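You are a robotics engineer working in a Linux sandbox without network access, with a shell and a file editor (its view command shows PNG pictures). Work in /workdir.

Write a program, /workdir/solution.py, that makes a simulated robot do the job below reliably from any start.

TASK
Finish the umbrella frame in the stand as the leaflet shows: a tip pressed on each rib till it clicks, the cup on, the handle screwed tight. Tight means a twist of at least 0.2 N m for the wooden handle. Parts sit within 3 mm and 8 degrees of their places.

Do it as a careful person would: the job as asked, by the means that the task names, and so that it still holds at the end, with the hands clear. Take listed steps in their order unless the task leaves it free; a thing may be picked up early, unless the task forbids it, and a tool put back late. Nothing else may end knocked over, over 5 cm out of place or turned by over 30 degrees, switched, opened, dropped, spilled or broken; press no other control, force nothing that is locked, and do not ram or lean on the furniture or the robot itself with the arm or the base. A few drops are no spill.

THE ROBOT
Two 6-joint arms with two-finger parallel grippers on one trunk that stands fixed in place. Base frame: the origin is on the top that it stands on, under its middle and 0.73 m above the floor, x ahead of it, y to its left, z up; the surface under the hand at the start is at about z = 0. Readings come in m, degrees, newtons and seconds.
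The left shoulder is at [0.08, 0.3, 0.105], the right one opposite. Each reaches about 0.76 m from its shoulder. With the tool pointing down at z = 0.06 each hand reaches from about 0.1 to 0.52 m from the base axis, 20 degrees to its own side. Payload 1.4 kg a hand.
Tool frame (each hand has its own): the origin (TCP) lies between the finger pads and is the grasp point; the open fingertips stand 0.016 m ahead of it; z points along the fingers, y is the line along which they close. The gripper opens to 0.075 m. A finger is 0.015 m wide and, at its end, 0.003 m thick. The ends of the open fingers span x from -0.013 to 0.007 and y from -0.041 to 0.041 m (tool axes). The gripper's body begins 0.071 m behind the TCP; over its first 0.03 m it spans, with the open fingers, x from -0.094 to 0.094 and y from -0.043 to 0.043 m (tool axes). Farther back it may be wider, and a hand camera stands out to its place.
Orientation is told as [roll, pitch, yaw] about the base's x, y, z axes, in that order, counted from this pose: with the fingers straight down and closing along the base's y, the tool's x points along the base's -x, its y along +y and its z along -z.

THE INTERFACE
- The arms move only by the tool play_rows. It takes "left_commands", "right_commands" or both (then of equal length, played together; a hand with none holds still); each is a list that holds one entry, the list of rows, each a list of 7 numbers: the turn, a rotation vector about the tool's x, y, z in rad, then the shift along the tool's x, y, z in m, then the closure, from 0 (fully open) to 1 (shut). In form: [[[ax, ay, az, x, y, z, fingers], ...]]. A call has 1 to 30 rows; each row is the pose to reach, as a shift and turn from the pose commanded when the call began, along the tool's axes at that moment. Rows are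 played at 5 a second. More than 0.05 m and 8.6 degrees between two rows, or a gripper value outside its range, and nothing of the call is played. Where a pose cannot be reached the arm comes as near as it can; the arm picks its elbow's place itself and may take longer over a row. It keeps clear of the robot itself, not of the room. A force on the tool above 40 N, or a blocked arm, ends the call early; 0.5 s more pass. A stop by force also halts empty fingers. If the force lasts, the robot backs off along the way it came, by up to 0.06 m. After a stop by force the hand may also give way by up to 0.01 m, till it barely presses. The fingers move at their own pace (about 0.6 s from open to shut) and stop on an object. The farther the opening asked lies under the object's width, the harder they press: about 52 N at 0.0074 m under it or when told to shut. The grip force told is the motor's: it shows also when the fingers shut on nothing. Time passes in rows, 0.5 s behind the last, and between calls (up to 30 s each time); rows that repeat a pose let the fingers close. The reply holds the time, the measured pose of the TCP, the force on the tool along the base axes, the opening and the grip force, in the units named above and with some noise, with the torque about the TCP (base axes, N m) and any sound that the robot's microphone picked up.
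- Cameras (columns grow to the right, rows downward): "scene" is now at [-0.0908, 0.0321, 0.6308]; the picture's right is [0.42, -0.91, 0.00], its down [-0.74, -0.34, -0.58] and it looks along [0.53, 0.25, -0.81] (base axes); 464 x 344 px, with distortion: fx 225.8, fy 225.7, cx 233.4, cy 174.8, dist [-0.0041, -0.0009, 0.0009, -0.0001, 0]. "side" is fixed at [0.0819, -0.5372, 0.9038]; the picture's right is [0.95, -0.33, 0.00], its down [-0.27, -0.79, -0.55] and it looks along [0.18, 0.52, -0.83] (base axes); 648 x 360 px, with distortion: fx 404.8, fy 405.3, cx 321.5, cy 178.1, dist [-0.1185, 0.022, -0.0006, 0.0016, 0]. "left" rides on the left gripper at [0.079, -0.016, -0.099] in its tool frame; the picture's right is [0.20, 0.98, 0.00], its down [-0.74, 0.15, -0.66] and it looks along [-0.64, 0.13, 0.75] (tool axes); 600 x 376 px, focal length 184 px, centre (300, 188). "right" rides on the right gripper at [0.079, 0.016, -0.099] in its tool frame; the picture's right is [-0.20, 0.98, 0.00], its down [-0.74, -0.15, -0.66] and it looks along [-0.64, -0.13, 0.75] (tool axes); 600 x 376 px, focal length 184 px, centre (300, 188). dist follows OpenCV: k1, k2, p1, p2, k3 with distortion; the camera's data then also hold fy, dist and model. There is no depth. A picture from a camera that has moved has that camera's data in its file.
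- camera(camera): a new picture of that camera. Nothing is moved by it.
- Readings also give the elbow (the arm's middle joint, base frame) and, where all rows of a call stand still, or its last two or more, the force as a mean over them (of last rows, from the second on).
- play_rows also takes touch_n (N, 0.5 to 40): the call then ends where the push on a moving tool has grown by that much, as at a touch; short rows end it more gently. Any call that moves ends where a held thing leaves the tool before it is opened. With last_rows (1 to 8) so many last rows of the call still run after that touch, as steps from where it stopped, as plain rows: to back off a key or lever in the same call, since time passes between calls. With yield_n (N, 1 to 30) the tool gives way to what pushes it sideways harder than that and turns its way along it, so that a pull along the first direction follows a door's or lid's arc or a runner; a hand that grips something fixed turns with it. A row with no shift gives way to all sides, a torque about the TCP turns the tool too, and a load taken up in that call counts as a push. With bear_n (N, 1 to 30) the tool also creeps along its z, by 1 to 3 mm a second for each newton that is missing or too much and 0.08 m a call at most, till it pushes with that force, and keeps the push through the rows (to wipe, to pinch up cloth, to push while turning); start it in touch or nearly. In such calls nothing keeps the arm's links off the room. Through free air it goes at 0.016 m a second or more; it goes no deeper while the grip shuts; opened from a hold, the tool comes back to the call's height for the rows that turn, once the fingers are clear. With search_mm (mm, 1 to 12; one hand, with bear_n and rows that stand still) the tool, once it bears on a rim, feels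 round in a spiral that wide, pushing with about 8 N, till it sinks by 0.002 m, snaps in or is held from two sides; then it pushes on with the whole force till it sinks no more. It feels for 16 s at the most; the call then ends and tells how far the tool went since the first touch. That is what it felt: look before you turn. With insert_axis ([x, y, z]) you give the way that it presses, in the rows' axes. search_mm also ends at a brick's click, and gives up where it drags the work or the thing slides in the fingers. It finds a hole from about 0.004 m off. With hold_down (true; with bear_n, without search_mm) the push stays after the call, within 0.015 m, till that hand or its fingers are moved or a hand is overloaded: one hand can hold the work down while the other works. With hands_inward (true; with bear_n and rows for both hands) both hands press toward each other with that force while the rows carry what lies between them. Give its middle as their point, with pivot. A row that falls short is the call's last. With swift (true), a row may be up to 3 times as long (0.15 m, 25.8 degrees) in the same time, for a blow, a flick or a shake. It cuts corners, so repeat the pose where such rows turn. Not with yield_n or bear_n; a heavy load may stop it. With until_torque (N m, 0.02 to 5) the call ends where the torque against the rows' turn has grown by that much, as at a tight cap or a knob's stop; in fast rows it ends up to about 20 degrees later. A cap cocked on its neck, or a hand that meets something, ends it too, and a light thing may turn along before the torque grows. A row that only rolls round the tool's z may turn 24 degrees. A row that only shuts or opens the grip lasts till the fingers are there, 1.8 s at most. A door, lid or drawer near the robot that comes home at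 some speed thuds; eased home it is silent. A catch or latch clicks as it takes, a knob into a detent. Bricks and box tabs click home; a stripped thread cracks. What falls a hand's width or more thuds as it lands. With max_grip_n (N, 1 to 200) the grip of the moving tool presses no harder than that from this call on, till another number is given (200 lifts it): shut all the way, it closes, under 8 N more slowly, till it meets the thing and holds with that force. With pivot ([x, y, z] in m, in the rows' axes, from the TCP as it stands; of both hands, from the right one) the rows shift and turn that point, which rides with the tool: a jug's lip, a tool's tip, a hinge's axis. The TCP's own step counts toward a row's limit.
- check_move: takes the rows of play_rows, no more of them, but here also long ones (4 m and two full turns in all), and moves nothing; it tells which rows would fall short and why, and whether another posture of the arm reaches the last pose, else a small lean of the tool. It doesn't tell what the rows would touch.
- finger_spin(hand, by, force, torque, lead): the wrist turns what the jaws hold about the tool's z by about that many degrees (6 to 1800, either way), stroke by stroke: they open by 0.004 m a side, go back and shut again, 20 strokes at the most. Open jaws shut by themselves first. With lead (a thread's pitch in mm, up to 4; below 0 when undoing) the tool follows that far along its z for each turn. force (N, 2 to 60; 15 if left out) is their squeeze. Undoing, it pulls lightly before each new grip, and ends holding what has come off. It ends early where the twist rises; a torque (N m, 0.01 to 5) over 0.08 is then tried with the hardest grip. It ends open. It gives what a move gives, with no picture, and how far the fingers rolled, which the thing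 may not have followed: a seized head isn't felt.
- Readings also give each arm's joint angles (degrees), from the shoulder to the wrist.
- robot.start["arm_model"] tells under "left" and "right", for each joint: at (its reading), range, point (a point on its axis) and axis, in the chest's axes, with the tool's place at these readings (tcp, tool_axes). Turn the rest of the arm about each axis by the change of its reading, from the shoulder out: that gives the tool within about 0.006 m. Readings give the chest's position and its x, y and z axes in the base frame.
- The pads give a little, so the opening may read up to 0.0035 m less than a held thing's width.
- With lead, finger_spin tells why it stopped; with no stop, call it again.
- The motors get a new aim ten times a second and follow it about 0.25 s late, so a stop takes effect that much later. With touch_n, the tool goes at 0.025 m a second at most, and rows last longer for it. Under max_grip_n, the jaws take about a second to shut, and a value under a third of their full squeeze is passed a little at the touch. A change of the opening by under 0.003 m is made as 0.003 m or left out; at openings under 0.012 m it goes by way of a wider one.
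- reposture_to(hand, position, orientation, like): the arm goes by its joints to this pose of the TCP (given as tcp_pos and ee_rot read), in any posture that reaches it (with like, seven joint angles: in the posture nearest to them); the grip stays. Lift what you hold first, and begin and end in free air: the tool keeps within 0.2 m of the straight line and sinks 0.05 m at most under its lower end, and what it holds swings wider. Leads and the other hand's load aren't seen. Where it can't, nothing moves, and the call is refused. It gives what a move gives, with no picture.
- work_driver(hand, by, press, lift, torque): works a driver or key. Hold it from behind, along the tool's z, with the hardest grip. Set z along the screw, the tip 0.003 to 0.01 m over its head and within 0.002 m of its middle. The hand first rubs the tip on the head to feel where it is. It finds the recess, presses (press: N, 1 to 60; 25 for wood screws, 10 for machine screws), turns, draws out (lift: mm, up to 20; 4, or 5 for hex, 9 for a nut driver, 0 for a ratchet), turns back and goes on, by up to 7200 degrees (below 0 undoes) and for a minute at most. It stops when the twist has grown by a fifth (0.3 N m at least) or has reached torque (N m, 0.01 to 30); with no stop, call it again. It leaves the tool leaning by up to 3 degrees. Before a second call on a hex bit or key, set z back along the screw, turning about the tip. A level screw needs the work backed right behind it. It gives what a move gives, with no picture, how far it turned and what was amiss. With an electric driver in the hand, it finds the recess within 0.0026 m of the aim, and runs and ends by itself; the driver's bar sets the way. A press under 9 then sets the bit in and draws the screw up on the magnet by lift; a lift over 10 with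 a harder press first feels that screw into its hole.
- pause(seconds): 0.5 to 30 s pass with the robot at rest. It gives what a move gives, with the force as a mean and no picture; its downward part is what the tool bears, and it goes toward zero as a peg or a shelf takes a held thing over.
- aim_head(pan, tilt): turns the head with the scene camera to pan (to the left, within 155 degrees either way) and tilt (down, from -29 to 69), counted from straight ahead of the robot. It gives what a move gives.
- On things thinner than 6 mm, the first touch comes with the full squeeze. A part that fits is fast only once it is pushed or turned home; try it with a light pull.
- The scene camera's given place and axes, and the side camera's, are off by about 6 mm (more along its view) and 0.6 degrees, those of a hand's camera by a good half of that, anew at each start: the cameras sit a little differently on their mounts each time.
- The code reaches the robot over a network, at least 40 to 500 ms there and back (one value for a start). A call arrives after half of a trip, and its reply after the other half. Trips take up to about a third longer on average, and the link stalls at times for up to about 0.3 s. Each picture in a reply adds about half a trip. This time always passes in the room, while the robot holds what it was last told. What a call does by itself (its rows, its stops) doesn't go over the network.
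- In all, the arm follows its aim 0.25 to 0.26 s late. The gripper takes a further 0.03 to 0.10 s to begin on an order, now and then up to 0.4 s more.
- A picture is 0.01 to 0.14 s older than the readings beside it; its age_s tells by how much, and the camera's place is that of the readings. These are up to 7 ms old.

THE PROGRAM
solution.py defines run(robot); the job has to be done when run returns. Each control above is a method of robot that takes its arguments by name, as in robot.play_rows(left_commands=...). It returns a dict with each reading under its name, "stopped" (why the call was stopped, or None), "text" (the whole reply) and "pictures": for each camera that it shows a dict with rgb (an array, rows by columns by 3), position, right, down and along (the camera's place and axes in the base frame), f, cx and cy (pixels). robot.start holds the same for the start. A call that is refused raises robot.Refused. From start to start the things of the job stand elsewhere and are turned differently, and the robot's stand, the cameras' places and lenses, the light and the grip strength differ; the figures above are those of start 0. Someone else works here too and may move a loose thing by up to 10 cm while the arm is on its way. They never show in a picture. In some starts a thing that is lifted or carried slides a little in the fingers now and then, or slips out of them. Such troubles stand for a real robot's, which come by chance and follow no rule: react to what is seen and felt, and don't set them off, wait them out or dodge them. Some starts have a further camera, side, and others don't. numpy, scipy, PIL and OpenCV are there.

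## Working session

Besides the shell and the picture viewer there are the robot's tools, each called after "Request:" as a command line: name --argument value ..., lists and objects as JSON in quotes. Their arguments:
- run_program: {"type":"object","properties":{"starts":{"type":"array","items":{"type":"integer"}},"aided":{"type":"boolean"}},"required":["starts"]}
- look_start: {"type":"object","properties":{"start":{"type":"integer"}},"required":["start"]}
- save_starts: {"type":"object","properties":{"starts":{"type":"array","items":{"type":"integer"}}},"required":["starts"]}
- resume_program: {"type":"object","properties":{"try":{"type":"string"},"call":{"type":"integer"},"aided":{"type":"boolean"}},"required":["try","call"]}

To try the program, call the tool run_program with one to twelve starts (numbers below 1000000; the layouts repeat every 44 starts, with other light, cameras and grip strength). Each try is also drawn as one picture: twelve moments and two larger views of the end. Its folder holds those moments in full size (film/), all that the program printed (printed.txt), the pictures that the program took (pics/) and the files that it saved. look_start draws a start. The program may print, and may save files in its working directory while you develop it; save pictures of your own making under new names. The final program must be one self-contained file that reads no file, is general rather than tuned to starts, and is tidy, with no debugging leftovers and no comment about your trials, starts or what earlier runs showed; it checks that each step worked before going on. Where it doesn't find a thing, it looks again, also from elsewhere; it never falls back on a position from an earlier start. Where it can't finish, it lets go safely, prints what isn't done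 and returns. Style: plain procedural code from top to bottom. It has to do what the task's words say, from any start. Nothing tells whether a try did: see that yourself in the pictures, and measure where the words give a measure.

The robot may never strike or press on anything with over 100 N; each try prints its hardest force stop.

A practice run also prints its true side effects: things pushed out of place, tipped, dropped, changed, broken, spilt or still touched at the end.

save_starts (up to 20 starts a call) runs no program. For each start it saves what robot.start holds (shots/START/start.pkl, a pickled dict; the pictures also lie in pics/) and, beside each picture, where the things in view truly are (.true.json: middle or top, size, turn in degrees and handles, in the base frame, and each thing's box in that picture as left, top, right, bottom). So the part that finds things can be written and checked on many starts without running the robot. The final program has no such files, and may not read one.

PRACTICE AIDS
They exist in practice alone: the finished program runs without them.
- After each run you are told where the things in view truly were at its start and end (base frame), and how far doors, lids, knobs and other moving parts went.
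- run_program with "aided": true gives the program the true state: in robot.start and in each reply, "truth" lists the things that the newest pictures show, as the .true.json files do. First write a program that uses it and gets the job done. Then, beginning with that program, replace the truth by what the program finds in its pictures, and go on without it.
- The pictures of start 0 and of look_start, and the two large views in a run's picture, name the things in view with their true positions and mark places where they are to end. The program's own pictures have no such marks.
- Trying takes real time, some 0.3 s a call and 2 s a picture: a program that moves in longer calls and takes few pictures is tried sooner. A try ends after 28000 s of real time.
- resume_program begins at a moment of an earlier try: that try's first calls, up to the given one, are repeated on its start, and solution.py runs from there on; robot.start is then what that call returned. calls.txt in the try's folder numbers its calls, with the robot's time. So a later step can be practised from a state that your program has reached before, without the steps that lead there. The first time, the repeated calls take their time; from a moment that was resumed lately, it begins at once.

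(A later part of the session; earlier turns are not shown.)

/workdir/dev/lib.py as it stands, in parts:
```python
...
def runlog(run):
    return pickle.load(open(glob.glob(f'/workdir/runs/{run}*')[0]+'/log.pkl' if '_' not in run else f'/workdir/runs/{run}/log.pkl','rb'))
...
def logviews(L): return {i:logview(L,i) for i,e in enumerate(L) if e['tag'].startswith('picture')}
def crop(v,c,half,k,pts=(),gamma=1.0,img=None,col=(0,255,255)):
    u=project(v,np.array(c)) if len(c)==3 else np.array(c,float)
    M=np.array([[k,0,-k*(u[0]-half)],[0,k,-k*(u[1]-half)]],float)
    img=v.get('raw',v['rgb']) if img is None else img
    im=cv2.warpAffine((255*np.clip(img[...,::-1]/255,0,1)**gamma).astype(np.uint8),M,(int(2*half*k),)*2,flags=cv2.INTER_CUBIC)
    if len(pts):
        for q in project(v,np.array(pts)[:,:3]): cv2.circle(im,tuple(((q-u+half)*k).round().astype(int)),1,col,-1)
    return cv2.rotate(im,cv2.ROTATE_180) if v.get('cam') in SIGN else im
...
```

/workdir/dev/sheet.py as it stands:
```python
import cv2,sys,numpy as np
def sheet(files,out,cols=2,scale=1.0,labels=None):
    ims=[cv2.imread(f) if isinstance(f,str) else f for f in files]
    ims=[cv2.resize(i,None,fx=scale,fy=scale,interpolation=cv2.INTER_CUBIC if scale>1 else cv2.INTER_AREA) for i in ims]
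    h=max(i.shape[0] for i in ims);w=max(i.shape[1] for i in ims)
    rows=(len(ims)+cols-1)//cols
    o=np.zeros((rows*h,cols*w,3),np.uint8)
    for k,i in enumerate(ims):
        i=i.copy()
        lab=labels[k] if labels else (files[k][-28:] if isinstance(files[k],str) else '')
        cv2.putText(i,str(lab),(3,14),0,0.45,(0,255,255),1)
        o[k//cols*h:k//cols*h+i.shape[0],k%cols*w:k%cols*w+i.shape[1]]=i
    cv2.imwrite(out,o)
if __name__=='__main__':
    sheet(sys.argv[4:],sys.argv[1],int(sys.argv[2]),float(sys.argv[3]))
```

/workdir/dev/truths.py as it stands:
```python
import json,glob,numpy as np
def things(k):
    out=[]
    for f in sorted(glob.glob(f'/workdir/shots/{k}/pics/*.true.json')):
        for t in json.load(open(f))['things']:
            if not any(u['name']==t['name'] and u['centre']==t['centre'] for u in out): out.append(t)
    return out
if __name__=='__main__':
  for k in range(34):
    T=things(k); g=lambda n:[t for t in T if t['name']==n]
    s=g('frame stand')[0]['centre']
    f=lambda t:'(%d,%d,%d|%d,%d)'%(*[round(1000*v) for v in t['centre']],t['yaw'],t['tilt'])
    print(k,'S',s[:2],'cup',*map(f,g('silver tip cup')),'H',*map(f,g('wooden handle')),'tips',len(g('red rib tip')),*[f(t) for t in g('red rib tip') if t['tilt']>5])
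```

Request:
run_program --starts '[0,2]' --aided true

```text
start 0: the program ran to its end; ended at 117 s after 98 calls; force stops 0; side effects: none; picture: runs/018_start0/film.png
truly, at the start (base frame, m): silver tip cup middle [0.191, -0.096, 0.008], turned 77.0 degrees; red rib tip middle [0.421, 0.145, 0.005], turned -114.0 degrees; red rib tip middle [0.174, 0.17, 0.005], turned -145.0 degrees; red rib tip middle [0.262, 0.25, 0.026], turned -90.0 degrees; red rib tip middle [0.312, 0.25, 0.026], turned -90.0 degrees; red rib tip middle [0.312, 0.19, 0.026], turned -90.0 degrees; red rib tip middle [0.538, 0.03, 0.005], turned -8.0 degrees; red rib tip middle [0.443, 0.071, 0.005], turned -36.0 degrees; wooden handle middle [0.405, 0.025, 0.015], turned 144.0 degrees; tipping leaflet middle [0.517, -0.251, 0.133], turned -85.0 degrees; tip board middle [0.287, 0.22, 0.01], turned -90.0 degrees; handle board middle [0.279, -0.149, 0.012], turned -94.0 degrees; frame stand middle [0.287, 0.02, 0.105], turned -90.0 degrees
truly, at the end (base frame, m): silver tip cup middle [0.191, -0.096, 0.008], turned 77.0 degrees; red rib tip middle [0.421, 0.145, 0.005], turned -114.0 degrees; red rib tip middle [0.174, 0.17, 0.005], turned -145.0 degrees; red rib tip middle [0.262, 0.25, 0.026], turned -90.0 degrees; red rib tip middle [0.262, 0.19, 0.026], turned -90.0 degrees; red rib tip middle [0.312, 0.25, 0.026], turned -90.0 degrees; red rib tip middle [0.312, 0.19, 0.026], turned -90.0 degrees; red rib tip middle [0.443, 0.071, 0.005], turned -36.0 degrees; wooden handle middle [0.405, 0.025, 0.015], turned 144.0 degrees

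start 2: the program ran to its end; ended at 95 s after 92 calls; force stops 0; side effects: none; picture: runs/018_start2/film.png
truly, at the start (base frame, m): silver tip cup middle [0.25, 0.073, 0.008], turned -88.0 degrees; red rib tip middle [0.473, 0.235, 0.012], turned 90.0 degrees; red rib tip middle [0.522, 0.004, 0.005], turned 172.0 degrees; red rib tip middle [0.362, 0.2, 0.026], turned -90.0 degrees; red rib tip middle [0.362, 0.14, 0.026], turned -90.0 degrees; red rib tip middle [0.412, 0.2, 0.026], turned -90.0 degrees; red rib tip middle [0.412, 0.14, 0.026], turned -90.0 degrees; red rib tip middle [0.411, 0.114, 0.017], turned 150.0 degrees; red rib tip middle [0.214, 0.128, 0.005], turned 175.0 degrees; wooden handle middle [0.466, -0.227, 0.024], turned -49.0 degrees; handle board middle [0.383, -0.218, 0.012], turned -101.0 degrees; tip board middle [0.387, 0.17, 0.01], turned -90.0 degrees; tipping leaflet middle [0.618, -0.314, 0.133], turned -89.0 degrees; frame stand middle [0.387, -0.03, 0.105], turned -90.0 degrees
truly, at the end (base frame, m): silver tip cup middle [0.25, 0.073, 0.008], turned -88.0 degrees; red rib tip middle [0.473, 0.235, 0.012], turned 90.0 degrees; red rib tip middle [0.522, 0.004, 0.005], turned 172.0 degrees; red rib tip middle [0.412, 0.2, 0.026], turned -90.0 degrees; red rib tip middle [0.412, 0.14, 0.026], turned -90.0 degrees; red rib tip middle [0.411, 0.114, 0.017], turned 150.0 degrees; wooden handle middle [0.466, -0.227, 0.024], turned -49.0 degrees
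```

```bash
cd /workdir; cat runs/018_start0/log.txt runs/018_start2/log.txt
```

```text
[3 3s] mount left [ 79.8 -15.2 -98.2] 0.62
[8 10s] mount right [ 75.8  15.1 -94.5] 0.6
[12 15s] stand [291.3  18.7   0. ] 0.3299329760821006 None
[15 20s] locate left 0.44 [ 1.5  7.1 -4.8] [ 1.6  1.5 -1. ]
[18 22s] locate left 0.45 [-0.5 -1.7 -0.8] [-0.1 -0.1  0.1]
[21 25s] locate left 0.43 [ 0.7 -0.3  2.1] [-0.1  0.1 -0.3]
[24 27s] locate left 0.48 [1.3 1.1 0.7] [-0.1  0.2 -0.2]
[27 30s] locate left 0.43 [ 0.4 -0.3 -1.5] [-0.1  0.1 -0. ]
[27 30s] cal left [-0.1  0.2  0.5  1.4 -0.8 -0.9] [ 8.1  1.2  0.6  1.4 -0.1 -1.5]
[32 39s] locate right 0.33 [-7.   1.9  5.1] [ 2.2  1.5 -3.1]
[35 41s] locate right 0.33 [ 3.8 -0.9  0.1] [ 0.1 -0.6  0.3]
[38 44s] locate right 0.33 [-0.2  0.9 -0.6] [ 0.2 -0.1 -0.5]
[41 46s] locate right 0.34 [-1.8  1.7 -1.1] [ 0.3 -0.  -0.2]
[44 49s] locate right 0.31 [-0.5 -0.9  0.3] [ 0.  -0.3  0.6]
[44 49s] cal right [-0.1  0.5 -0.7 -1.3 -0.3  3.8] [-6.9 -3.3  0.5  1.2 -0.1 -2.4]
[48 57s] part cup [195.3 -97.3   8. ] right True cpu 0.03 [-1.4 -0.3 -1.5]
[51 59s] part cup [195.3 -97.3   8. ] right True cpu 0.01 [-1.3 -1.4 -1.2]
[56 70s] part handle [409.3  23.7  15. ] left True cpu 0.03 [ 3.  -2.4  0.9]
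[59 71s] part handle [409.3  23.7  15. ] left True cpu 0.01 [-2.4 -0.3 -3.9]
[62 74s] part tip [542.3  28.7   5. ] left True cpu 0.01 [0.3 0.1 5.3]
[65 76s] part tip [542.3  28.7   5. ] left True cpu 0.01 [ -6.7  -6.9 -11.2]
[68 78s] part tip [447.3  69.7   5. ] left True cpu 0.01 [0.6 1.2 5.1]
[71 80s] part tip [447.3  69.7   5. ] left True cpu 0.01 [-4.2 -1.  -6.6]
[74 82s] part tip [425.3 143.7   5. ] left True cpu 0.01 [-0.2  0.5 -3.3]
[77 83s] part tip [425.3 143.7   5. ] left True cpu 0.01 [-1.  -1.6  0.1]
[83 97s] part tip [178.3 168.7   5. ] right True cpu 0.23 [-5.1 -0.5 -4.1]
[86 98s] part tip [178.3 168.7   5. ] right True cpu 0.01 [ 4.  -1.7  3.8]
[92 111s] part tip [266.3 248.7  26. ] left True cpu 0.02 [-3.2  0.  -1.6]
[95 113s] part tip [266.3 248.7  26. ] left True cpu 0.01 [-1.  -0.4  0.1]
[98 117s] real time 89 cpu 3
[3 3s] mount left [ 79.  -16.4 -98.6] 0.58
[8 10s] mount right [ 83.9  18.2 -93.4] 0.55
[12 14s] stand [389.3 -22.9   0. ] 0.2848674023066673 None
[15 20s] locate left 0.39 [ 1.6 16.1 -5.9] [ 2.9  1.3 -0.8]
[18 22s] locate left 0.36 [-0.8 -2.7 -1.1] [-0.2 -0.2 -0.2]
[21 25s] locate left 0.46 [0.9 0.2 0.8] [ 0.1  0.  -0.6]
[24 27s] locate left 0.36 [ 0.4  0.2 -1. ] [-0.1  0.2 -0.2]
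[27 29s] locate left 0.43 [-1.6 -0.1 -1.1] [ 0.1 -0.  -0.2]
[27 29s] cal left [ 0.1  0.3  0.2  2.2  0.4 -1.5] [ 7.7  6.8  0.2  1.6  0.1 -1.4]
[32 39s] locate right 0.35 [-6.4  6.9  2.8] [ 2.5  2.1 -3.1]
[35 41s] locate right 0.41 [ 2.6 -2.9  0.7] [ 0.1 -0.2 -0.2]
[38 43s] locate right 0.37 [-0.   1.1 -0. ] [-0.1  0.2 -0.3]
[41 45s] locate right 0.37 [-0.9  1.7 -1.4] [ 0.1 -0.1 -0.1]
[44 48s] locate right 0.43 [-0.8 -1.  -1.3] [-0.1 -0.3  0.2]
[44 48s] cal right [-0.4  0.2  0.1 -0.7 -1.1  4.2] [-2.9  3.   1.1  1.3  0.6 -3.2]
[48 56s] part handle [ 468.3 -219.9   24. ] right True cpu 0.02 [-0.7  0.  -2. ]
[51 57s] part handle [ 468.3 -219.9   24. ] right True cpu 0.01 [-0.4 -0.4 -1.2]
[56 68s] part tip [524.3  11.1   5. ] left True cpu 0.03 [ 6.6 -3.4  4.5]
[59 69s] part tip [524.3  11.1   5. ] left True cpu 0.01 [-4.9 -3.5 -9.1]
[62 73s] part cup [252.3  80.1   8. ] left True cpu 0.05 [-0.2  1.9 -1.1]
[65 75s] part cup [252.3  80.1   8. ] left True cpu 0.01 [-1.2  1.4 -1.1]
[68 78s] part tip [413.3 121.1  17. ] left True cpu 0.02 [-2.4  0.2 -2.6]
[71 79s] part tip [413.3 121.1  17. ] left True cpu 0.01 [-1.8 -0.7 -2.1]
[74 82s] part tip [216.3 135.1   5. ] left True cpu 0.02 [-0.6  1.3 -1.3]
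[77 83s] part tip [216.3 135.1   5. ] left True cpu 0.01 [-1.5  1.1 -2.6]
[80 86s] part tip [364.3 207.1  26. ] left True cpu 0.01 [-0.1  3.2 -0.1]
[83 87s] part tip [364.3 207.1  26. ] left True cpu 0.01 [-1.8  0.5 -2. ]
[86 89s] part tip [475.3 242.1  12. ] left True cpu 0.01 [-1.   3.3  0.8]
[89 90s] part tip [475.3 242.1  12. ] left True cpu 0.01 [-4.1 -4.1 -1.2]
[92 95s] real time 74 cpu 3
```

```bash
cd /workdir; cat > dev/u2.py <<'E'
exec(open('/workdir/dev/lib.py').read())
ims=[];labs=[]
for run in sys.argv[1:]:
    L=runlog(run);V=logviews(L)
    for i,v in V.items():
        if 'target' in L[i] and L[i]['target'][0]!='tip':
            c=L[i]['target'][1]
            ims.append(crop(v,c,48,4));labs.append(f'{run} {i}')
sheet(ims,'dev/a.png',4,1,labs)
E
python3 dev/u2.py 018_start0 018_start2
```

```text
(no output)
```

View /workdir/dev/a.png

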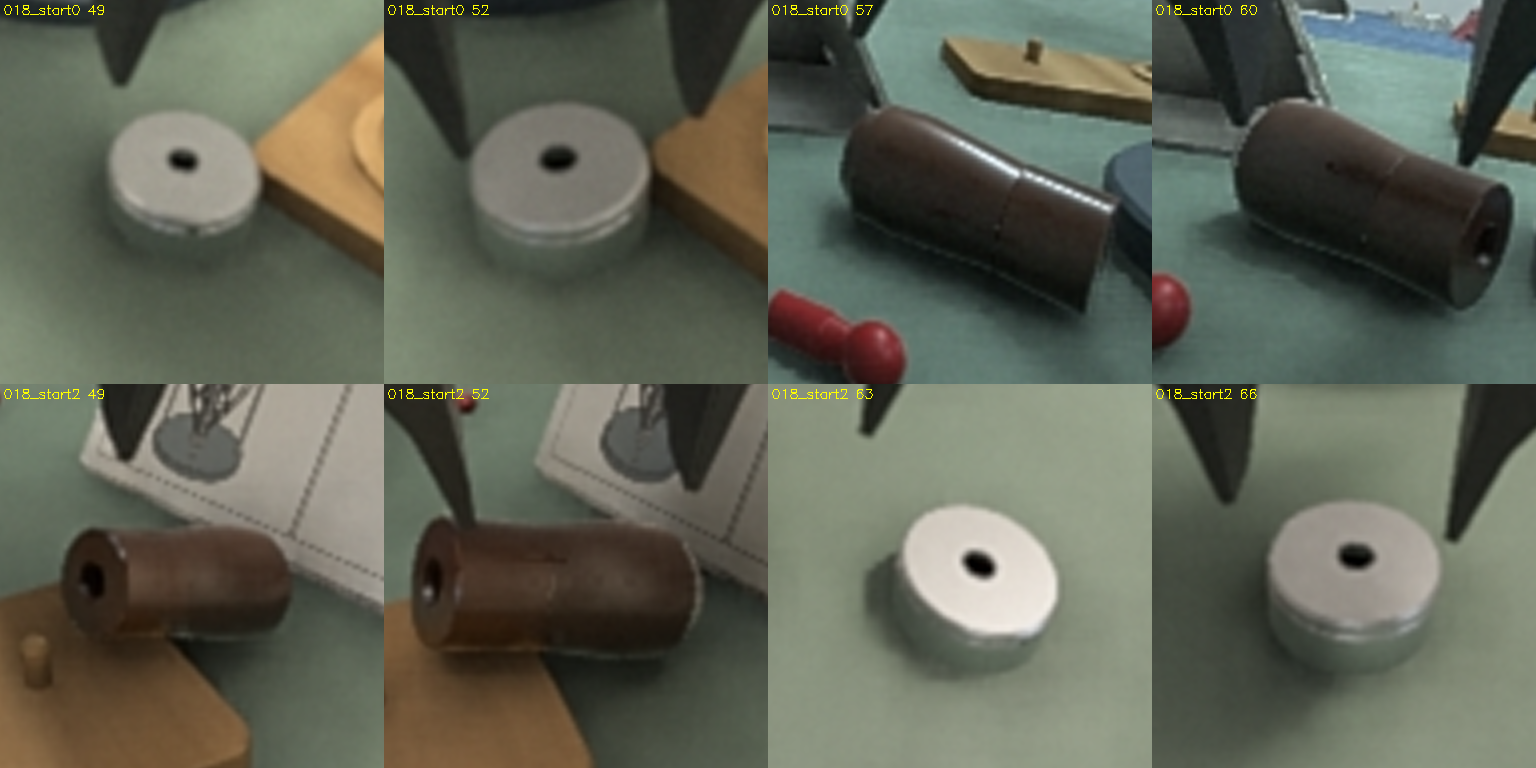

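Request:
run_program --starts '[1,4,9,12,14,17,21,22,25,28,29,32]' --aided true

```text
start 1: the program ran to its end; ended at 137 s after 92 calls; force stops 0; side effects: none; picture: runs/019_start1/film.png
truly, at the start (base frame, m): silver tip cup middle [0.114, -0.053, 0.008], turned 147.0 degrees; red rib tip middle [0.343, 0.183, 0.017], turned -106.0 degrees; red rib tip middle [0.111, 0.075, 0.005], turned 59.0 degrees; red rib tip middle [0.262, 0.2, 0.026], turned -90.0 degrees; red rib tip middle [0.262, 0.14, 0.026], turned -90.0 degrees; red rib tip middle [0.312, 0.2, 0.026], turned -90.0 degrees; red rib tip middle [0.312, 0.14, 0.026], turned -90.0 degrees; red rib tip middle [0.108, 0.273, 0.005], turned 89.0 degrees; red rib tip middle [0.177, 0.148, 0.005], turned -20.0 degrees; wooden handle middle [0.18, -0.128, 0.015], turned 14.0 degrees; tipping leaflet middle [0.503, -0.289, 0.133], turned -92.0 degrees; handle board middle [0.297, -0.234, 0.012], turned -90.0 degrees; tip board middle [0.287, 0.17, 0.01], turned -90.0 degrees; frame stand middle [0.287, -0.03, 0.105], turned -90.0 degrees
truly, at the end (base frame, m): silver tip cup middle [0.114, -0.053, 0.008], turned 147.0 degrees; red rib tip middle [0.343, 0.183, 0.017], turned -106.0 degrees; red rib tip middle [0.111, 0.075, 0.005], turned 59.0 degrees; red rib tip middle [0.262, 0.2, 0.026], turned -90.0 degrees; red rib tip middle [0.262, 0.14, 0.026], turned -90.0 degrees; red rib tip middle [0.312, 0.2, 0.026], turned -90.0 degrees; red rib tip middle [0.312, 0.14, 0.026], turned -90.0 degrees; red rib tip middle [0.108, 0.273, 0.005], turned 89.0 degrees; red rib tip middle [0.177, 0.148, 0.005], turned -20.0 degrees; wooden handle middle [0.18, -0.128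, 0.015], turned 14.0 degrees

start 4: the program ran to its end; ended at 94 s after 92 calls; force stops 0; side effects: none; picture: runs/019_start4/film.png
truly, at the start (base frame, m): silver tip cup middle [0.248, -0.193, 0.008], turned -122.0 degrees; red rib tip middle [0.471, 0.076, 0.005], turned 14.0 degrees; red rib tip middle [0.342, 0.255, 0.005], turned -138.0 degrees; red rib tip middle [0.312, 0.2, 0.026], turned -90.0 degrees; red rib tip middle [0.312, 0.14, 0.026], turned -90.0 degrees; red rib tip middle [0.362, 0.2, 0.026], turned -90.0 degrees; red rib tip middle [0.362, 0.14, 0.026], turned -90.0 degrees; red rib tip middle [0.305, 0.172, 0.017], turned 33.0 degrees; red rib tip middle [0.136, 0.139, 0.005], turned 175.0 degrees; wooden handle middle [0.361, -0.188, 0.027], turned 164.0 degrees; handle board middle [0.339, -0.22, 0.012], turned -105.0 degrees; tipping leaflet middle [0.561, -0.31, 0.133], turned -84.0 degrees; tip board middle [0.337, 0.17, 0.01], turned -90.0 degrees; frame stand middle [0.337, -0.03, 0.105], turned -90.0 degrees
truly, at the end (base frame, m): silver tip cup middle [0.248, -0.193, 0.008], turned -122.0 degrees; red rib tip middle [0.471, 0.076, 0.005], turned 14.0 degrees; red rib tip middle [0.342, 0.255, 0.005], turned -138.0 degrees; red rib tip middle [0.312, 0.2, 0.026], turned -90.0 degrees; red rib tip middle [0.312, 0.14, 0.026], turned -90.0 degrees; red rib tip middle [0.362, 0.2, 0.026], turned -90.0 degrees; red rib tip middle [0.362, 0.14, 0.026], turned -90.0 degrees; red rib tip middle [0.305, 0.172, 0.017], turned 33.0 degrees; red rib tip middle [0.136, 0.139, 0.005], turned 175.0 degrees; wooden handle middle [0.361, -0.188, 0.027], turned 164.0 degrees

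start 9: the program ran to its end; ended at 132 s after 92 calls; force stops 0; side effects: none; picture: runs/019_start9/film.png
truly, at the start (base frame, m): silver tip cup middle [0.29, -0.254, 0.016], turned -101.0 degrees; red rib tip middle [0.22, 0.107, 0.005], turned 172.0 degrees; red rib tip middle [0.439, 0.077, 0.005], turned 104.0 degrees; red rib tip middle [0.362, 0.2, 0.026], turned -90.0 degrees; red rib tip middle [0.362, 0.14, 0.026], turned -90.0 degrees; red rib tip middle [0.397, 0.151, 0.017], turned 93.0 degrees; red rib tip middle [0.399, 0.244, 0.005], turned 3.0 degrees; wooden handle middle [0.202, -0.196, 0.015], turned 139.0 degrees; tipping leaflet middle [0.563, -0.275, 0.133], turned -94.0 degrees; handle board middle [0.326, -0.2, 0.012], turned -83.0 degrees; tip board middle [0.337, 0.17, 0.01], turned -90.0 degrees; frame stand middle [0.337, -0.03, 0.105], turned -90.0 degrees
truly, at the end (base frame, m): silver tip cup middle [0.29, -0.254, 0.016], turned -101.0 degrees; red rib tip middle [0.22, 0.107, 0.005], turned 172.0 degrees; red rib tip middle [0.439, 0.077, 0.005], turned 104.0 degrees; red rib tip middle [0.312, 0.2, 0.026], turned -90.0 degrees; red rib tip middle [0.312, 0.14, 0.026], turned -90.0 degrees; red rib tip middle [0.362, 0.2, 0.026], turned -90.0 degrees; red rib tip middle [0.362, 0.14, 0.026], turned -90.0 degrees; red rib tip middle [0.397, 0.151, 0.017], turned 93.0 degrees; red rib tip middle [0.399, 0.244, 0.005], turned 3.0 degrees; wooden handle middle [0.202, -0.196, 0.015], turned 139.0 degrees

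start 12: the program ran to its end; ended at 94 s after 92 calls; force stops 0; side effects: none; picture: runs/019_start12/film.png
truly, at the start (base frame, m): silver tip cup middle [0.189, 0.087, 0.008], turned 60.0 degrees; red rib tip middle [0.229, -0.024, 0.005], turned 103.0 degrees; red rib tip middle [0.326, -0.069, 0.005], turned 17.0 degrees; red rib tip middle [0.312, 0.25, 0.026], turned -90.0 degrees; red rib tip middle [0.312, 0.19, 0.026], turned -90.0 degrees; red rib tip middle [0.362, 0.25, 0.026], turned -90.0 degrees; red rib tip middle [0.362, 0.19, 0.026], turned -90.0 degrees; red rib tip middle [0.418, 0.112, 0.005], turned -26.0 degrees; red rib tip middle [0.434, 0.217, 0.017], turned 0.0 degrees; wooden handle middle [0.44, -0.059, 0.015], turned -99.0 degrees; tip board middle [0.337, 0.22, 0.01], turned -90.0 degrees; tipping leaflet middle [0.572, -0.24, 0.133], turned -90.0 degrees; handle board middle [0.308, -0.164, 0.012], turned -106.0 degrees; frame stand middle [0.337, 0.02, 0.105], turned -90.0 degrees
truly, at the end (base frame, m): silver tip cup middle [0.189, 0.087, 0.008], turned 60.0 degrees; red rib tip middle [0.229, -0.024, 0.005], turned 103.0 degrees; red rib tip middle [0.326, -0.069, 0.005], turned 17.0 degrees; red rib tip middle [0.312, 0.25, 0.026], turned -90.0 degrees; red rib tip middle [0.312, 0.19, 0.026], turned -90.0 degrees; red rib tip middle [0.362, 0.25, 0.026], turned -90.0 degrees; red rib tip middle [0.362, 0.19, 0.026], turned -90.0 degrees; red rib tip middle [0.418, 0.112, 0.005], turned -26.0 degrees; red rib tip middle [0.434, 0.217, 0.017], turned 0.0 degrees; wooden handle middle [0.44, -0.059, 0.015], turned -99.0 degrees

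start 14: the program ran to its end; ended at 111 s after 86 calls; force stops 0; side effects: none; picture: runs/019_start14/film.png
truly, at the start (base frame, m): silver tip cup middle [0.382, -0.175, 0.014], turned 129.0 degrees; red rib tip middle [0.168, 0.031, 0.005], turned 138.0 degrees; red rib tip middle [0.362, 0.2, 0.026], turned -90.0 degrees; red rib tip middle [0.362, 0.14, 0.026], turned -90.0 degrees; red rib tip middle [0.412, 0.2, 0.026], turned -90.0 degrees; red rib tip middle [0.412, 0.14, 0.026], turned -90.0 degrees; red rib tip middle [0.308, 0.285, 0.005], turned 6.0 degrees; red rib tip middle [0.557, 0.164, 0.005], turned 27.0 degrees; wooden handle middle [0.514, 0.013, 0.015], turned -68.0 degrees; handle board middle [0.391, -0.233, 0.012], turned -85.0 degrees; tip board middle [0.387, 0.17, 0.01], turned -90.0 degrees; tipping leaflet middle [0.604, -0.288, 0.133], turned -96.0 degrees; frame stand middle [0.387, -0.03, 0.105], turned -90.0 degrees
truly, at the end (base frame, m): silver tip cup middle [0.382, -0.175, 0.014], turned 129.0 degrees; red rib tip middle [0.168, 0.031, 0.005], turned 138.0 degrees; red rib tip middle [0.362, 0.2, 0.026], turned -90.0 degrees; red rib tip middle [0.362, 0.14, 0.026], turned -90.0 degrees; red rib tip middle [0.412, 0.2, 0.026], turned -90.0 degrees; red rib tip middle [0.412, 0.14, 0.026], turned -90.0 degrees; red rib tip middle [0.308, 0.285, 0.005], turned 6.0 degrees; wooden handle middle [0.499, 0.004, 0.015], turned -151.0 degrees

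start 17: the program ran to its end; ended at 96 s after 92 calls; force stops 0; side effects: none; picture: runs/019_start17/film.png
truly, at the start (base frame, m): silver tip cup middle [0.131, 0.107, 0.008], turned 29.0 degrees; red rib tip middle [0.46, 0.467, 0.005], turned 119.0 degrees; red rib tip middle [0.473, 0.218, 0.005], turned 83.0 degrees; red rib tip middle [0.262, 0.35, 0.026], turned -90.0 degrees; red rib tip middle [0.262, 0.29, 0.026], turned -90.0 degrees; red rib tip middle [0.312, 0.35, 0.026], turned -90.0 degrees; red rib tip middle [0.312, 0.29, 0.026], turned -90.0 degrees; red rib tip middle [0.389, 0.214, 0.005], turned 125.0 degrees; red rib tip middle [0.519, 0.277, 0.005], turned 74.0 degrees; wooden handle middle [0.158, -0.042, 0.015], turned 111.0 degrees; tip board middle [0.287, 0.32, 0.01], turned -90.0 degrees; tipping leaflet middle [0.518, -0.168, 0.133], turned -92.0 degrees; frame stand middle [0.287, 0.12, 0.105], turned -90.0 degrees; handle board middle [0.312, -0.04, 0.012], turned -89.0 degrees
truly, at the end (base frame, m): silver tip cup middle [0.131, 0.107, 0.008], turned 29.0 degrees; red rib tip middle [0.46, 0.467, 0.005], turned 119.0 degrees; red rib tip middle [0.473, 0.218, 0.005], turned 83.0 degrees; red rib tip middle [0.262, 0.35, 0.026], turned -90.0 degrees; red rib tip middle [0.262, 0.29, 0.026], turned -90.0 degrees; red rib tip middle [0.312, 0.35, 0.026], turned -90.0 degrees; red rib tip middle [0.312, 0.29, 0.026], turned -90.0 degrees; red rib tip middle [0.389, 0.214, 0.005], turned 125.0 degrees; red rib tip middle [0.519, 0.277, 0.005], turned 74.0 degrees; wooden handle middle [0.158, -0.042, 0.015], turned 111.0 degrees; tip board middle [0.287, 0.32, 0.01], turned -90.0 degrees

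start 21: the program ran to its end; ended at 88 s after 84 calls; force stops 0; side effects: none; picture: runs/019_start21/film.png
truly, at the start (base frame, m): silver tip cup middle [0.246, -0.154, 0.015], turned -28.0 degrees; red rib tip middle [0.389, 0.22, 0.017], turned -147.0 degrees; red rib tip middle [0.463, 0.051, 0.005], turned -129.0 degrees; red rib tip middle [0.312, 0.25, 0.026], turned -90.0 degrees; red rib tip middle [0.312, 0.19, 0.026], turned -90.0 degrees; red rib tip middle [0.362, 0.25, 0.026], turned -90.0 degrees; red rib tip middle [0.362, 0.19, 0.026], turned -90.0 degrees; red rib tip middle [0.134, 0.303, 0.005], turned 111.0 degrees; red rib tip middle [0.364, 0.107, 0.005], turned -137.0 degrees; wooden handle middle [0.359, -0.07, 0.015], turned 115.0 degrees; tip board middle [0.337, 0.22, 0.01], turned -90.0 degrees; tipping leaflet middle [0.555, -0.213, 0.133], turned -91.0 degrees; handle board middle [0.333, -0.169, 0.012], turned -86.0 degrees; frame stand middle [0.337, 0.02, 0.105], turned -90.0 degrees
truly, at the end (base frame, m): silver tip cup middle [0.246, -0.154, 0.015], turned -28.0 degrees; red rib tip middle [0.389, 0.22, 0.017], turned -147.0 degrees; red rib tip middle [0.463, 0.051, 0.005], turned -129.0 degrees; red rib tip middle [0.312, 0.25, 0.026], turned -90.0 degrees; red rib tip middle [0.312, 0.19, 0.026], turned -90.0 degrees; red rib tip middle [0.362, 0.25, 0.026], turned -90.0 degrees; red rib tip middle [0.362, 0.19, 0.026], turned -90.0 degrees; red rib tip middle [0.134, 0.303, 0.005], turned 111.0 degrees; red rib tip middle [0.364, 0.107, 0.005], turned -137.0 degrees; wooden handle middle [0.359, -0.07, 0.015], turned 115.0 degrees

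start 22: the program ran to its end; ended at 97 s after 96 calls; force stops 0; side effects: none; picture: runs/019_start22/film.png
truly, at the start (base frame, m): silver tip cup middle [0.15, 0.139, 0.008], turned 129.0 degrees; red rib tip middle [0.289, 0.385, 0.005], turned -149.0 degrees; red rib tip middle [0.468, 0.345, 0.005], turned 19.0 degrees; red rib tip middle [0.262, 0.3, 0.026], turned -90.0 degrees; red rib tip middle [0.262, 0.24, 0.026], turned -90.0 degrees; red rib tip middle [0.312, 0.3, 0.026], turned -90.0 degrees; red rib tip middle [0.312, 0.24, 0.026], turned -90.0 degrees; red rib tip middle [0.388, 0.4, 0.005], turned 50.0 degrees; red rib tip middle [0.213, 0.422, 0.005], turned -166.0 degrees; wooden handle middle [0.285, -0.154, 0.027], turned -3.0 degrees; tip board middle [0.287, 0.27, 0.01], turned -90.0 degrees; tipping leaflet middle [0.508, -0.175, 0.133], turned -94.0 degrees; handle board middle [0.263, -0.111, 0.012], turned -106.0 degrees; frame stand middle [0.287, 0.07, 0.105], turned -90.0 degrees
truly, at the end (base frame, m): silver tip cup middle [0.15, 0.139, 0.008], turned 129.0 degrees; red rib tip middle [0.289, 0.385, 0.005], turned -149.0 degrees; red rib tip middle [0.468, 0.345, 0.005], turned 19.0 degrees; red rib tip middle [0.262, 0.3, 0.026], turned -90.0 degrees; red rib tip middle [0.262, 0.24, 0.026], turned -90.0 degrees; red rib tip middle [0.312, 0.3, 0.026], turned -90.0 degrees; red rib tip middle [0.312, 0.24, 0.026], turned -90.0 degrees; red rib tip middle [0.388, 0.4, 0.005], turned 50.0 degrees; red rib tip middle [0.213, 0.422, 0.005], turned -166.0 degrees; wooden handle middle [0.285, -0.154, 0.027], turned -3.0 degrees

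start 25: the program ran to its end; ended at 77 s after 82 calls; force stops 0; side effects: none; picture: runs/019_start25/film.png
truly, at the start (base frame, m): silver tip cup middle [0.084, -0.04, 0.008], turned 78.0 degrees; red rib tip middle [0.356, 0.353, 0.005], turned 119.0 degrees; red rib tip middle [0.106, 0.154, 0.005], turned -33.0 degrees; red rib tip middle [0.212, 0.25, 0.026], turned -90.0 degrees; red rib tip middle [0.212, 0.19, 0.026], turned -90.0 degrees; red rib tip middle [0.262, 0.25, 0.026], turned -90.0 degrees; red rib tip middle [0.262, 0.19, 0.026], turned -90.0 degrees; red rib tip middle [0.288, 0.321, 0.005], turned -71.0 degrees; red rib tip middle [0.037, 0.092, 0.005], turned 25.0 degrees; wooden handle middle [0.1, 0.066, 0.015], turned -26.0 degrees; tipping leaflet middle [0.462, -0.227, 0.133], turned -90.0 degrees; handle board middle [0.219, -0.148, 0.012], turned -96.0 degrees; tip board middle [0.237, 0.22, 0.01], turned -90.0 degrees; frame stand middle [0.237, 0.02, 0.105], turned -90.0 degrees
truly, at the end (base frame, m): silver tip cup middle [0.084, -0.04, 0.008], turned 78.0 degrees; red rib tip middle [0.356, 0.353, 0.005], turned 119.0 degrees; red rib tip middle [0.106, 0.154, 0.005], turned -33.0 degrees; red rib tip middle [0.212, 0.25, 0.026], turned -90.0 degrees; red rib tip middle [0.212, 0.19, 0.026], turned -90.0 degrees; red rib tip middle [0.262, 0.25, 0.026], turned -90.0 degrees; red rib tip middle [0.262, 0.19, 0.026], turned -90.0 degrees; red rib tip middle [0.288, 0.321, 0.005], turned -71.0 degrees; red rib tip middle [0.037, 0.092, 0.005], turned 25.0 degrees; wooden handle middle [0.1, 0.066, 0.015], turned -26.0 degrees

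start 28: the program ran to its end; ended at 109 s after 86 calls; force stops 0; side effects: none; picture: runs/019_start28/film.png
truly, at the start (base frame, m): silver tip cup middle [0.256, -0.1, 0.015], turned -21.0 degrees; red rib tip middle [0.187, 0.131, 0.005], turned -112.0 degrees; red rib tip middle [0.443, 0.118, 0.005], turned -136.0 degrees; red rib tip middle [0.312, 0.3, 0.026], turned -90.0 degrees; red rib tip middle [0.362, 0.3, 0.026], turned -90.0 degrees; red rib tip middle [0.362, 0.24, 0.026], turned -90.0 degrees; red rib tip middle [0.299, 0.403, 0.005], turned -15.0 degrees; wooden handle middle [0.408, -0.057, 0.026], turned 131.0 degrees; tip board middle [0.337, 0.27, 0.01], turned -90.0 degrees; tipping leaflet middle [0.567, -0.183, 0.133], turned -88.0 degrees; handle board middle [0.345, -0.091, 0.012], turned -92.0 degrees; frame stand middle [0.337, 0.07, 0.105], turned -90.0 degrees
truly, at the end (base frame, m): silver tip cup middle [0.256, -0.1, 0.015], turned -21.0 degrees; red rib tip middle [0.187, 0.131, 0.005], turned -112.0 degrees; red rib tip middle [0.312, 0.3, 0.026], turned -90.0 degrees; red rib tip middle [0.312, 0.24, 0.026], turned -90.0 degrees; red rib tip middle [0.362, 0.3, 0.026], turned -90.0 degrees; red rib tip middle [0.362, 0.24, 0.026], turned -90.0 degrees; red rib tip middle [0.299, 0.403, 0.005], turned -15.0 degrees; red rib tip middle [0.239, 0.394, 0.005], turned 29.0 degrees; wooden handle middle [0.408, -0.057, 0.026], turned 131.0 degrees

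start 29: the program ran to its end; ended at 91 s after 92 calls; force stops 0; side effects: none; picture: runs/019_start29/film.png
truly, at the start (base frame, m): silver tip cup middle [0.157, 0.008, 0.008], turned -140.0 degrees; red rib tip middle [0.306, 0.247, 0.005], turned 80.0 degrees; red rib tip middle [0.376, 0.034, 0.005], turned 134.0 degrees; red rib tip middle [0.262, 0.2, 0.026], turned -90.0 degrees; red rib tip middle [0.262, 0.14, 0.026], turned -90.0 degrees; red rib tip middle [0.312, 0.2, 0.026], turned -90.0 degrees; red rib tip middle [0.312, 0.14, 0.026], turned -90.0 degrees; red rib tip middle [0.28, 0.096, 0.005], turned -176.0 degrees; red rib tip middle [0.433, 0.192, 0.005], turned 164.0 degrees; wooden handle middle [0.335, -0.155, 0.024], turned 42.0 degrees; tipping leaflet middle [0.523, -0.309, 0.133], turned -87.0 degrees; handle board middle [0.263, -0.212, 0.012], turned -73.0 degrees; tip board middle [0.287, 0.17, 0.01], turned -90.0 degrees; frame stand middle [0.287, -0.03, 0.105], turned -90.0 degrees
truly, at the end (base frame, m): silver tip cup middle [0.157, 0.008, 0.008], turned -140.0 degrees; red rib tip middle [0.306, 0.247, 0.005], turned 80.0 degrees; red rib tip middle [0.376, 0.034, 0.005], turned 134.0 degrees; red rib tip middle [0.262, 0.2, 0.026], turned -90.0 degrees; red rib tip middle [0.262, 0.14, 0.026], turned -90.0 degrees; red rib tip middle [0.312, 0.2, 0.026], turned -90.0 degrees; red rib tip middle [0.312, 0.14, 0.026], turned -90.0 degrees; red rib tip middle [0.28, 0.096, 0.005], turned -176.0 degrees; red rib tip middle [0.433, 0.192, 0.005], turned 164.0 degrees; wooden handle middle [0.335, -0.155, 0.024], turned 42.0 degrees

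start 32: the program ran to its end; ended at 99 s after 92 calls; force stops 0; side effects: none; picture: runs/019_start32/film.png
truly, at the start (base frame, m): silver tip cup middle [0.317, -0.243, 0.015], turned -12.0 degrees; red rib tip middle [0.178, -0.066, 0.005], turned 115.0 degrees; red rib tip middle [0.224, -0.073, 0.005], turned 130.0 degrees; red rib tip middle [0.362, 0.2, 0.026], turned -90.0 degrees; red rib tip middle [0.362, 0.14, 0.026], turned -90.0 degrees; red rib tip middle [0.412, 0.2, 0.026], turned -90.0 degrees; red rib tip middle [0.412, 0.14, 0.026], turned -90.0 degrees; red rib tip middle [0.241, -0.018, 0.005], turned 103.0 degrees; red rib tip middle [0.063, 0.043, 0.005], turned 159.0 degrees; wooden handle middle [0.265, 0.008, 0.015], turned -10.0 degrees; handle board middle [0.39, -0.204, 0.012], turned -95.0 degrees; tip board middle [0.387, 0.17, 0.01], turned -90.0 degrees; tipping leaflet middle [0.628, -0.27, 0.133], turned -91.0 degrees; frame stand middle [0.387, -0.03, 0.105], turned -90.0 degrees
truly, at the end (base frame, m): silver tip cup middle [0.317, -0.243, 0.015], turned -12.0 degrees; red rib tip middle [0.178, -0.066, 0.005], turned 115.0 degrees; red rib tip middle [0.224, -0.073, 0.005], turned 130.0 degrees; red rib tip middle [0.362, 0.2, 0.026], turned -90.0 degrees; red rib tip middle [0.362, 0.14, 0.026], turned -90.0 degrees; red rib tip middle [0.412, 0.2, 0.026], turned -90.0 degrees; red rib tip middle [0.412, 0.14, 0.026], turned -90.0 degrees; red rib tip middle [0.269, -0.063, 0.005], turned 111.0 degrees; red rib tip middle [0.063, 0.043, 0.005], turned 159.0 degrees; wooden handle middle [0.265, 0.008, 0.015], turned -10.0 degrees
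```

```bash
cd /workdir; for d in runs/019_*; do echo $d; grep -h -E "mount|cal |no look|False|NO WAY|CHECK|STOP|REFUSED|real" $d/log.txt | cut -c1-220; done
```

```text
runs/019_start1
[3 4s] mount left [ 74.4 -17.5 -99.6] 0.59
[8 12s] mount right [  83.2   15.9 -102.6] 0.65
[27 39s] cal left [ 0.7 -0.  -0.4  0.   3.7 -3.3] [ 3.2 -1.3  0.5  1.3 -0.1 -1. ]
[44 64s] cal right [-0.   0.2 -0.8 -2.9 -1.2  5.9] [-10.5  -3.9   0.3   1.6   0.1  -2.2]
[59 86s]    CHECK right hand would fall short: row 26 (row 26: joint 4 at its end (1 is at the shoulder); short by 0.023 m and 310.0 degrees; another posture of the arm reaches the last pose)
[60 86s]    CHECK right hand would fall short: row 15 (row 15: joint 4 at its end (1 is at the shoulder); short by 0.038 m and 306.0 degrees; another posture of the arm reaches the last pose)
[61 86s]    CHECK right hand would fall short: row 16 (row 16: joint 4 at its end (1 is at the shoulder); short by 0.036 m and 306.0 degrees; another posture of the arm reaches the last pose)
[62 86s]    CHECK right hand would fall short: row 26 (row 26: joint 4 at its end (1 is at the shoulder); short by 0.023 m and 310.0 degrees; another posture of the arm reaches the last pose)
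[62 86s]    NO WAY left [ 65.7189  -2.9484 115.5264  62.2391  72.3343 -64.9282]
[62 86s] part tip [118.4  78.6   5. ] left False cpu 1.38 [  0.4 414.3 332.4]
[62 86s]    NO WAY left [ 72.5966 -11.2083 130.6031  53.768   73.0957 -57.8956]
[62 86s] part tip [118.4  78.6   5. ] left False cpu 1.69 [ 42.  385.2 366.2]
[83 117s]    CHECK right hand would fall short: row 9, 10 (row 9: the arm would meet the robot's body; short by 0.018 m and 2.0 degrees; no clear posture reaches the last pose from here)
[84 117s]    CHECK right hand would fall short: row 10, 11 (row 10: the arm would meet the robot's body; short by 0.018 m and 2.0 degrees; no clear posture reaches the last pose from here)
[85 117s]    CHECK right hand would fall short: row 13, 14 (row 13: the arm would meet the robot's body; short by 0.018 m and 3.0 degrees; no clear posture reaches the last pose from here)
[86 117s]    CHECK right hand would fall short: row 10, 11 (row 10: the arm would meet the robot's body; short by 0.018 m and 2.0 degrees; no clear posture reaches the last pose from here)
[86 117s] part tip [115.4 276.6   5. ] right False cpu 0.11 [  39.5 -256.8  -10.3]
[92 137s] real time 103 cpu 7
runs/019_start12
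[3 3s] mount left [ 72.3 -14.9 -96.7] 0.57
[8 10s] mount right [ 79.4  14.3 -96.8] 0.61
[27 28s] cal left [ 0.6  0.   0.2  2.1  2.4 -1.1] [ 6.9 -3.9  0.9  1.3 -0.2 -1.8]
[44 46s] cal right [-0.2  0.2  0.8  4.4  1.5 -1. ] [15.9  0.6  1.2  1.7  0.3 -2.5]
[92 94s] real time 74 cpu 3
runs/019_start14
[3 3s] mount left [ 76.2 -18.2 -95.1] 0.57
[8 11s] mount right [  79.6   15.2 -100. ] 0.63
[27 35s] cal left [ 0.3  0.2 -0.6 -1.   1.4  0.7] [-23.    1.1   0.    1.9   0.   -1.9]
[44 56s] cal right [-0.1  0.3  0.2  3.7  1.5 -3.4] [-2.7  6.5  0.8  1.3  0.4 -1.3]
[86 111s] real time 84 cpu 3
runs/019_start17
[3 3s] mount left [ 75.3 -14.1 -94.8] 0.59
[8 10s] mount right [ 77.4  14.5 -94.3] 0.52
[27 28s] cal left [ 0.4  0.2 -0.1  1.3  1.5  0.5] [-3.7  9.6 -0.3  1.1 -0.3 -1.6]
[44 46s] cal right [-0.1  0.6  0.5  0.8 -0.6  2.1] [-6.5  3.3  0.9  1.   0.4 -1.9]
[92 96s] real time 82 cpu 3
runs/019_start21
[3 3s] mount left [  79.6  -20.  -100.8] 0.57
[8 10s] mount right [ 72.   17.8 -94.8] 0.41
[27 27s] cal left [ 0.2  0.2  0.3 -0.7  1.2 -2.5] [ 2.7 -6.8  1.   1.4 -0.7 -3.7]
[44 44s] cal right [ 0.1  0.3  1.   3.4  0.1 -3.1] [20.  -4.2  0.6  0.4 -0.  -1.1]
[66 70s] no look {'kind': 'tip', 'base': array([0.3812, 0.1119, 0.0038]), 'axis': array([-0.7286, -0.6794,  0.0872])}
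[80 86s]    NO WAY right [ 80.9959  32.0863  83.8391  18.788   68.4336 -20.0088]
[80 86s] part tip [141.3 298.7   5. ] right False cpu 0.81 [  73.6 -699.6  332.8]
[81 86s]    CHECK right hand would fall short: row 22, 23 (row 22: the arm would meet the other arm; short by 0.023 m and 3.0 degrees; no clear posture reaches the last pose from here)
[82 86s]    CHECK right hand would fall short: row 20, 21 (row 20: the arm would meet the other arm; short by 0.02 m and 3.0 degrees; no clear posture reaches the last pose from here)
[83 86s]    CHECK right hand would fall short: row 21, 22 (row 21: the arm would meet the other arm; short by 0.02 m and 3.0 degrees; no clear posture reaches the last pose from here)
[84 86s]    CHECK right hand would fall short: row 23, 24 (row 23: the arm would meet the other arm; short by 0.014 m and 3.0 degrees; no clear posture reaches the last pose from here)
[84 86s] part tip [141.3 298.7   5. ] right False cpu 1.56 [  36.7 -741.5  357.5]
[84 86s] real time 76 cpu 5
runs/019_start22
[3 3s] mount left [ 79.8 -15.  -94.4] 0.54
[8 10s] mount right [ 74.   17.2 -95.6] 0.26
[10 12s] mount right [ 74.1  17.4 -95.2] 0.3
[12 14s] mount right [ 74.   17.2 -95.7] 0.27
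[31 33s] cal left [-0.2  0.3 -0.2  0.3  0.4 -5.4] [-2.3 -0.1  0.4  1.  -0.3 -1.2]
[48 51s] cal right [-0.   0.3 -0.7 -3.1  0.5  2.3] [-15.3   4.3  -1.1  -4.   -1.1   3.4]
[96 97s] real time 82 cpu 4
runs/019_start25
[3 3s] mount left [  83.1  -16.3 -102.7] 0.61
[8 10s] mount right [ 82.8  16.1 -97.7] 0.65
[27 30s] cal left [-0.4  0.3 -0.  -0.8 -1.9 -2.8] [-14.9  -6.1   0.5   1.1  -0.3  -1.8]
[44 48s] cal right [ 0.   0.4 -0.4  0.1  0.  -2.8] [-12.5  -7.5   0.4   1.6   0.3  -2.3]
[46 53s] no look {'kind': 'cup', 'base': array([ 0.0751, -0.0479,  0.    ]), 'axis': array([0., 0., 1.])}
[46 53s] no look {'kind': 'handle', 'base': array([0.0633, 0.0716, 0.0134]), 'axis': array([ 0.8976, -0.4378,  0.0523])}
[47 53s]    CHECK left hand would fall short: row 28 (row 28: the arm would meet the robot's body; short by 0.021 m and 323.0 degrees; another posture of the arm reaches the last pose)
[48 53s]    CHECK left hand would fall short: row 24 (row 24: the arm would meet the robot's body; short by 0.022 m and 330.0 degrees; another posture of the arm reaches the last pose)
[49 53s]    CHECK left hand would fall short: row 25 (row 25: the arm would meet the robot's body; short by 0.026 m and 340.0 degrees; another posture of the arm reaches the last pose)
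[50 53s]    CHECK left hand would fall short: row 25 (row 25: the arm would meet the robot's body; short by 0.023 m and 332.0 degrees; another posture of the arm reaches the last pose)
[50 53s] part tip [28.1 84.1  5. ] left False cpu 1.12 [ 60.5 372.9 349.4]
[51 53s]    CHECK left hand would fall short: row 26 (row 26: the arm would meet the robot's body; short by 0.029 m and 342.0 degrees; another posture of the arm reaches the last pose)
[52 53s]    CHECK left hand would fall short: row 26 (row 26: the arm would meet the robot's body; short by 0.025 m and 346.0 degrees; another posture of the arm reaches the last pose)
[53 53s]    CHECK left hand would fall short: row 26 (row 26: the arm would meet the robot's body; short by 0.026 m and 343.0 degrees; another posture of the arm reaches the last pose)
[54 53s]    CHECK left hand would fall short: row 28 (row 28: the arm would meet the robot's body; short by 0.007 m and 352.0 degrees; another posture of the arm reaches the last pose)
[54 53s] part tip [28.1 84.1  5. ] left False cpu 0.51 [115.1 361.2 374.1]
[55 53s]    CHECK left hand would fall short: row 26 (row 26: the arm would meet the robot's body; short by 0.017 m and 310.0 degrees; another posture of the arm reaches the last pose)
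[56 53s]    CHECK left hand would fall short: row 25 (row 25: the arm would meet the robot's body; short by 0.018 m and 313.0 degrees; another posture of the arm reaches the last pose)
[57 53s]    CHECK left hand would fall short: row 24 (row 24: joint 4 at its end (1 is at the shoulder); short by 0.013 m and 233.0 degrees; another posture of the arm reaches the last pose)
[58 53s]    CHECK left hand would fall short: row 24 (row 24: the arm would meet the robot's body; short by 0.015 m and 293.0 degrees; another posture of the arm reaches the last pose)
[58 53s] part tip [ 97.1 146.1   5. ] left False cpu 0.54 [ 17.6 348.  327.4]
[59 53s]    CHECK left hand would fall short: row 26, 27, 28 (row 26: the arm would meet the robot's body; short by 0.018 m and 327.0 degrees; no clear posture reaches the last pose from here)
[60 53s]    CHECK left hand would fall short: row 26, 27, 28 (row 26: the arm would meet the robot's body; short by 0.016 m and 327.0 degrees; no clear posture reaches the last pose from here)
[61 53s]    CHECK left hand would fall short: row 26, 27, 28 (row 26: the arm would meet the robot's body; short by 0.017 m and 326.0 degrees; no clear posture reaches the last pose from here)
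[62 53s]    CHECK left hand would fall short: row 26, 27, 28, 29 (row 26: the arm would meet the robot's body; short by 0.017 m and 338.0 degrees; no clear posture reaches the last pose from here)
[62 53s] part tip [ 97.1 146.1   5. ] left False cpu 0.59 [ 58.6 318.  361.2]
[82 76s] real time 79 cpu 6
runs/019_start28
[3 3s] mount left [ 76.3 -12.8 -93. ] 0.35
[8 11s] mount right [ 76.1  13.3 -95.3] 0.58
[27 33s] cal left [ 0.3  0.1 -0.3 -1.9  1.1  0.1] [-7.4 -2.  -0.2  1.   0.   0.2]
[44 54s] cal right [-0.2  0.3 -0.3  0.8 -1.2  0.1] [ 4.6 -3.2  0.3  1.1  0.7 -1.8]
[86 109s] real time 88 cpu 3
runs/019_start29
[3 3s] mount left [ 76.6 -16.3 -92. ] 0.52
[8 10s] mount right [ 80.2  17.9 -99.5] 0.64
[27 27s] cal left [-0.   0.   0.4 -0.   1.5 -5.2] [-3.7  1.7  0.4  2.2 -0.3 -1.8]
[44 44s] cal right [-0.1  0.6 -0.2  0.1 -0.6  1.8] [-2.9  5.6  0.9  1.4  0.3 -3. ]
[92 91s] real time 75 cpu 3
runs/019_start32
[3 3s] mount left [ 80.8 -18.2 -98.2] 0.56
[8 10s] mount right [  83.7   15.9 -102.1] 0.63
[27 30s] cal left [-0.2  0.1 -0.1 -1.  -1.1 -0.5] [-14.4  -3.3   0.4   1.5  -0.4  -2.5]
[44 49s] cal right [-0.2  0.3  0.1  1.8 -0.1  0.4] [-4.8 -4.7  0.8  1.7  0.6 -2.6]
[92 98s] real time 80 cpu 3
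runs/019_start4
[3 3s] mount left [ 75.7 -17.2 -91.2] 0.53
[8 10s] mount right [ 74.7  15.5 -99.8] 0.6
[27 28s] cal left [ 0.5  0.2  0.2  2.2  2.1 -2.9] [-3.8  1.3  0.5  1.7 -0.  -1.1]
[44 46s] cal right [ 0.2  0.1 -0.1 -0.8  0.4 -4.2] [-15.    7.1   0.6   1.7   0.4  -2.3]
[92 94s] real time 77 cpu 3
runs/019_start9
[3 4s] mount left [ 79.8 -16.4 -98.2] 0.58
[8 13s] mount right [ 75.5  18.5 -96.2] 0.64
[27 40s] cal left [0.7 0.2 0.1 1.6 3.  0.8] [-0.9 -4.2  0.7  1.8  0.1 -1.6]
[44 65s] cal right [ 0.2 -0.1 -0.5 -1.7  0.5  2.4] [-12.8  -3.5   0.5   1.3   0.7  -2.1]
[92 132s] real time 101 cpu 3
```

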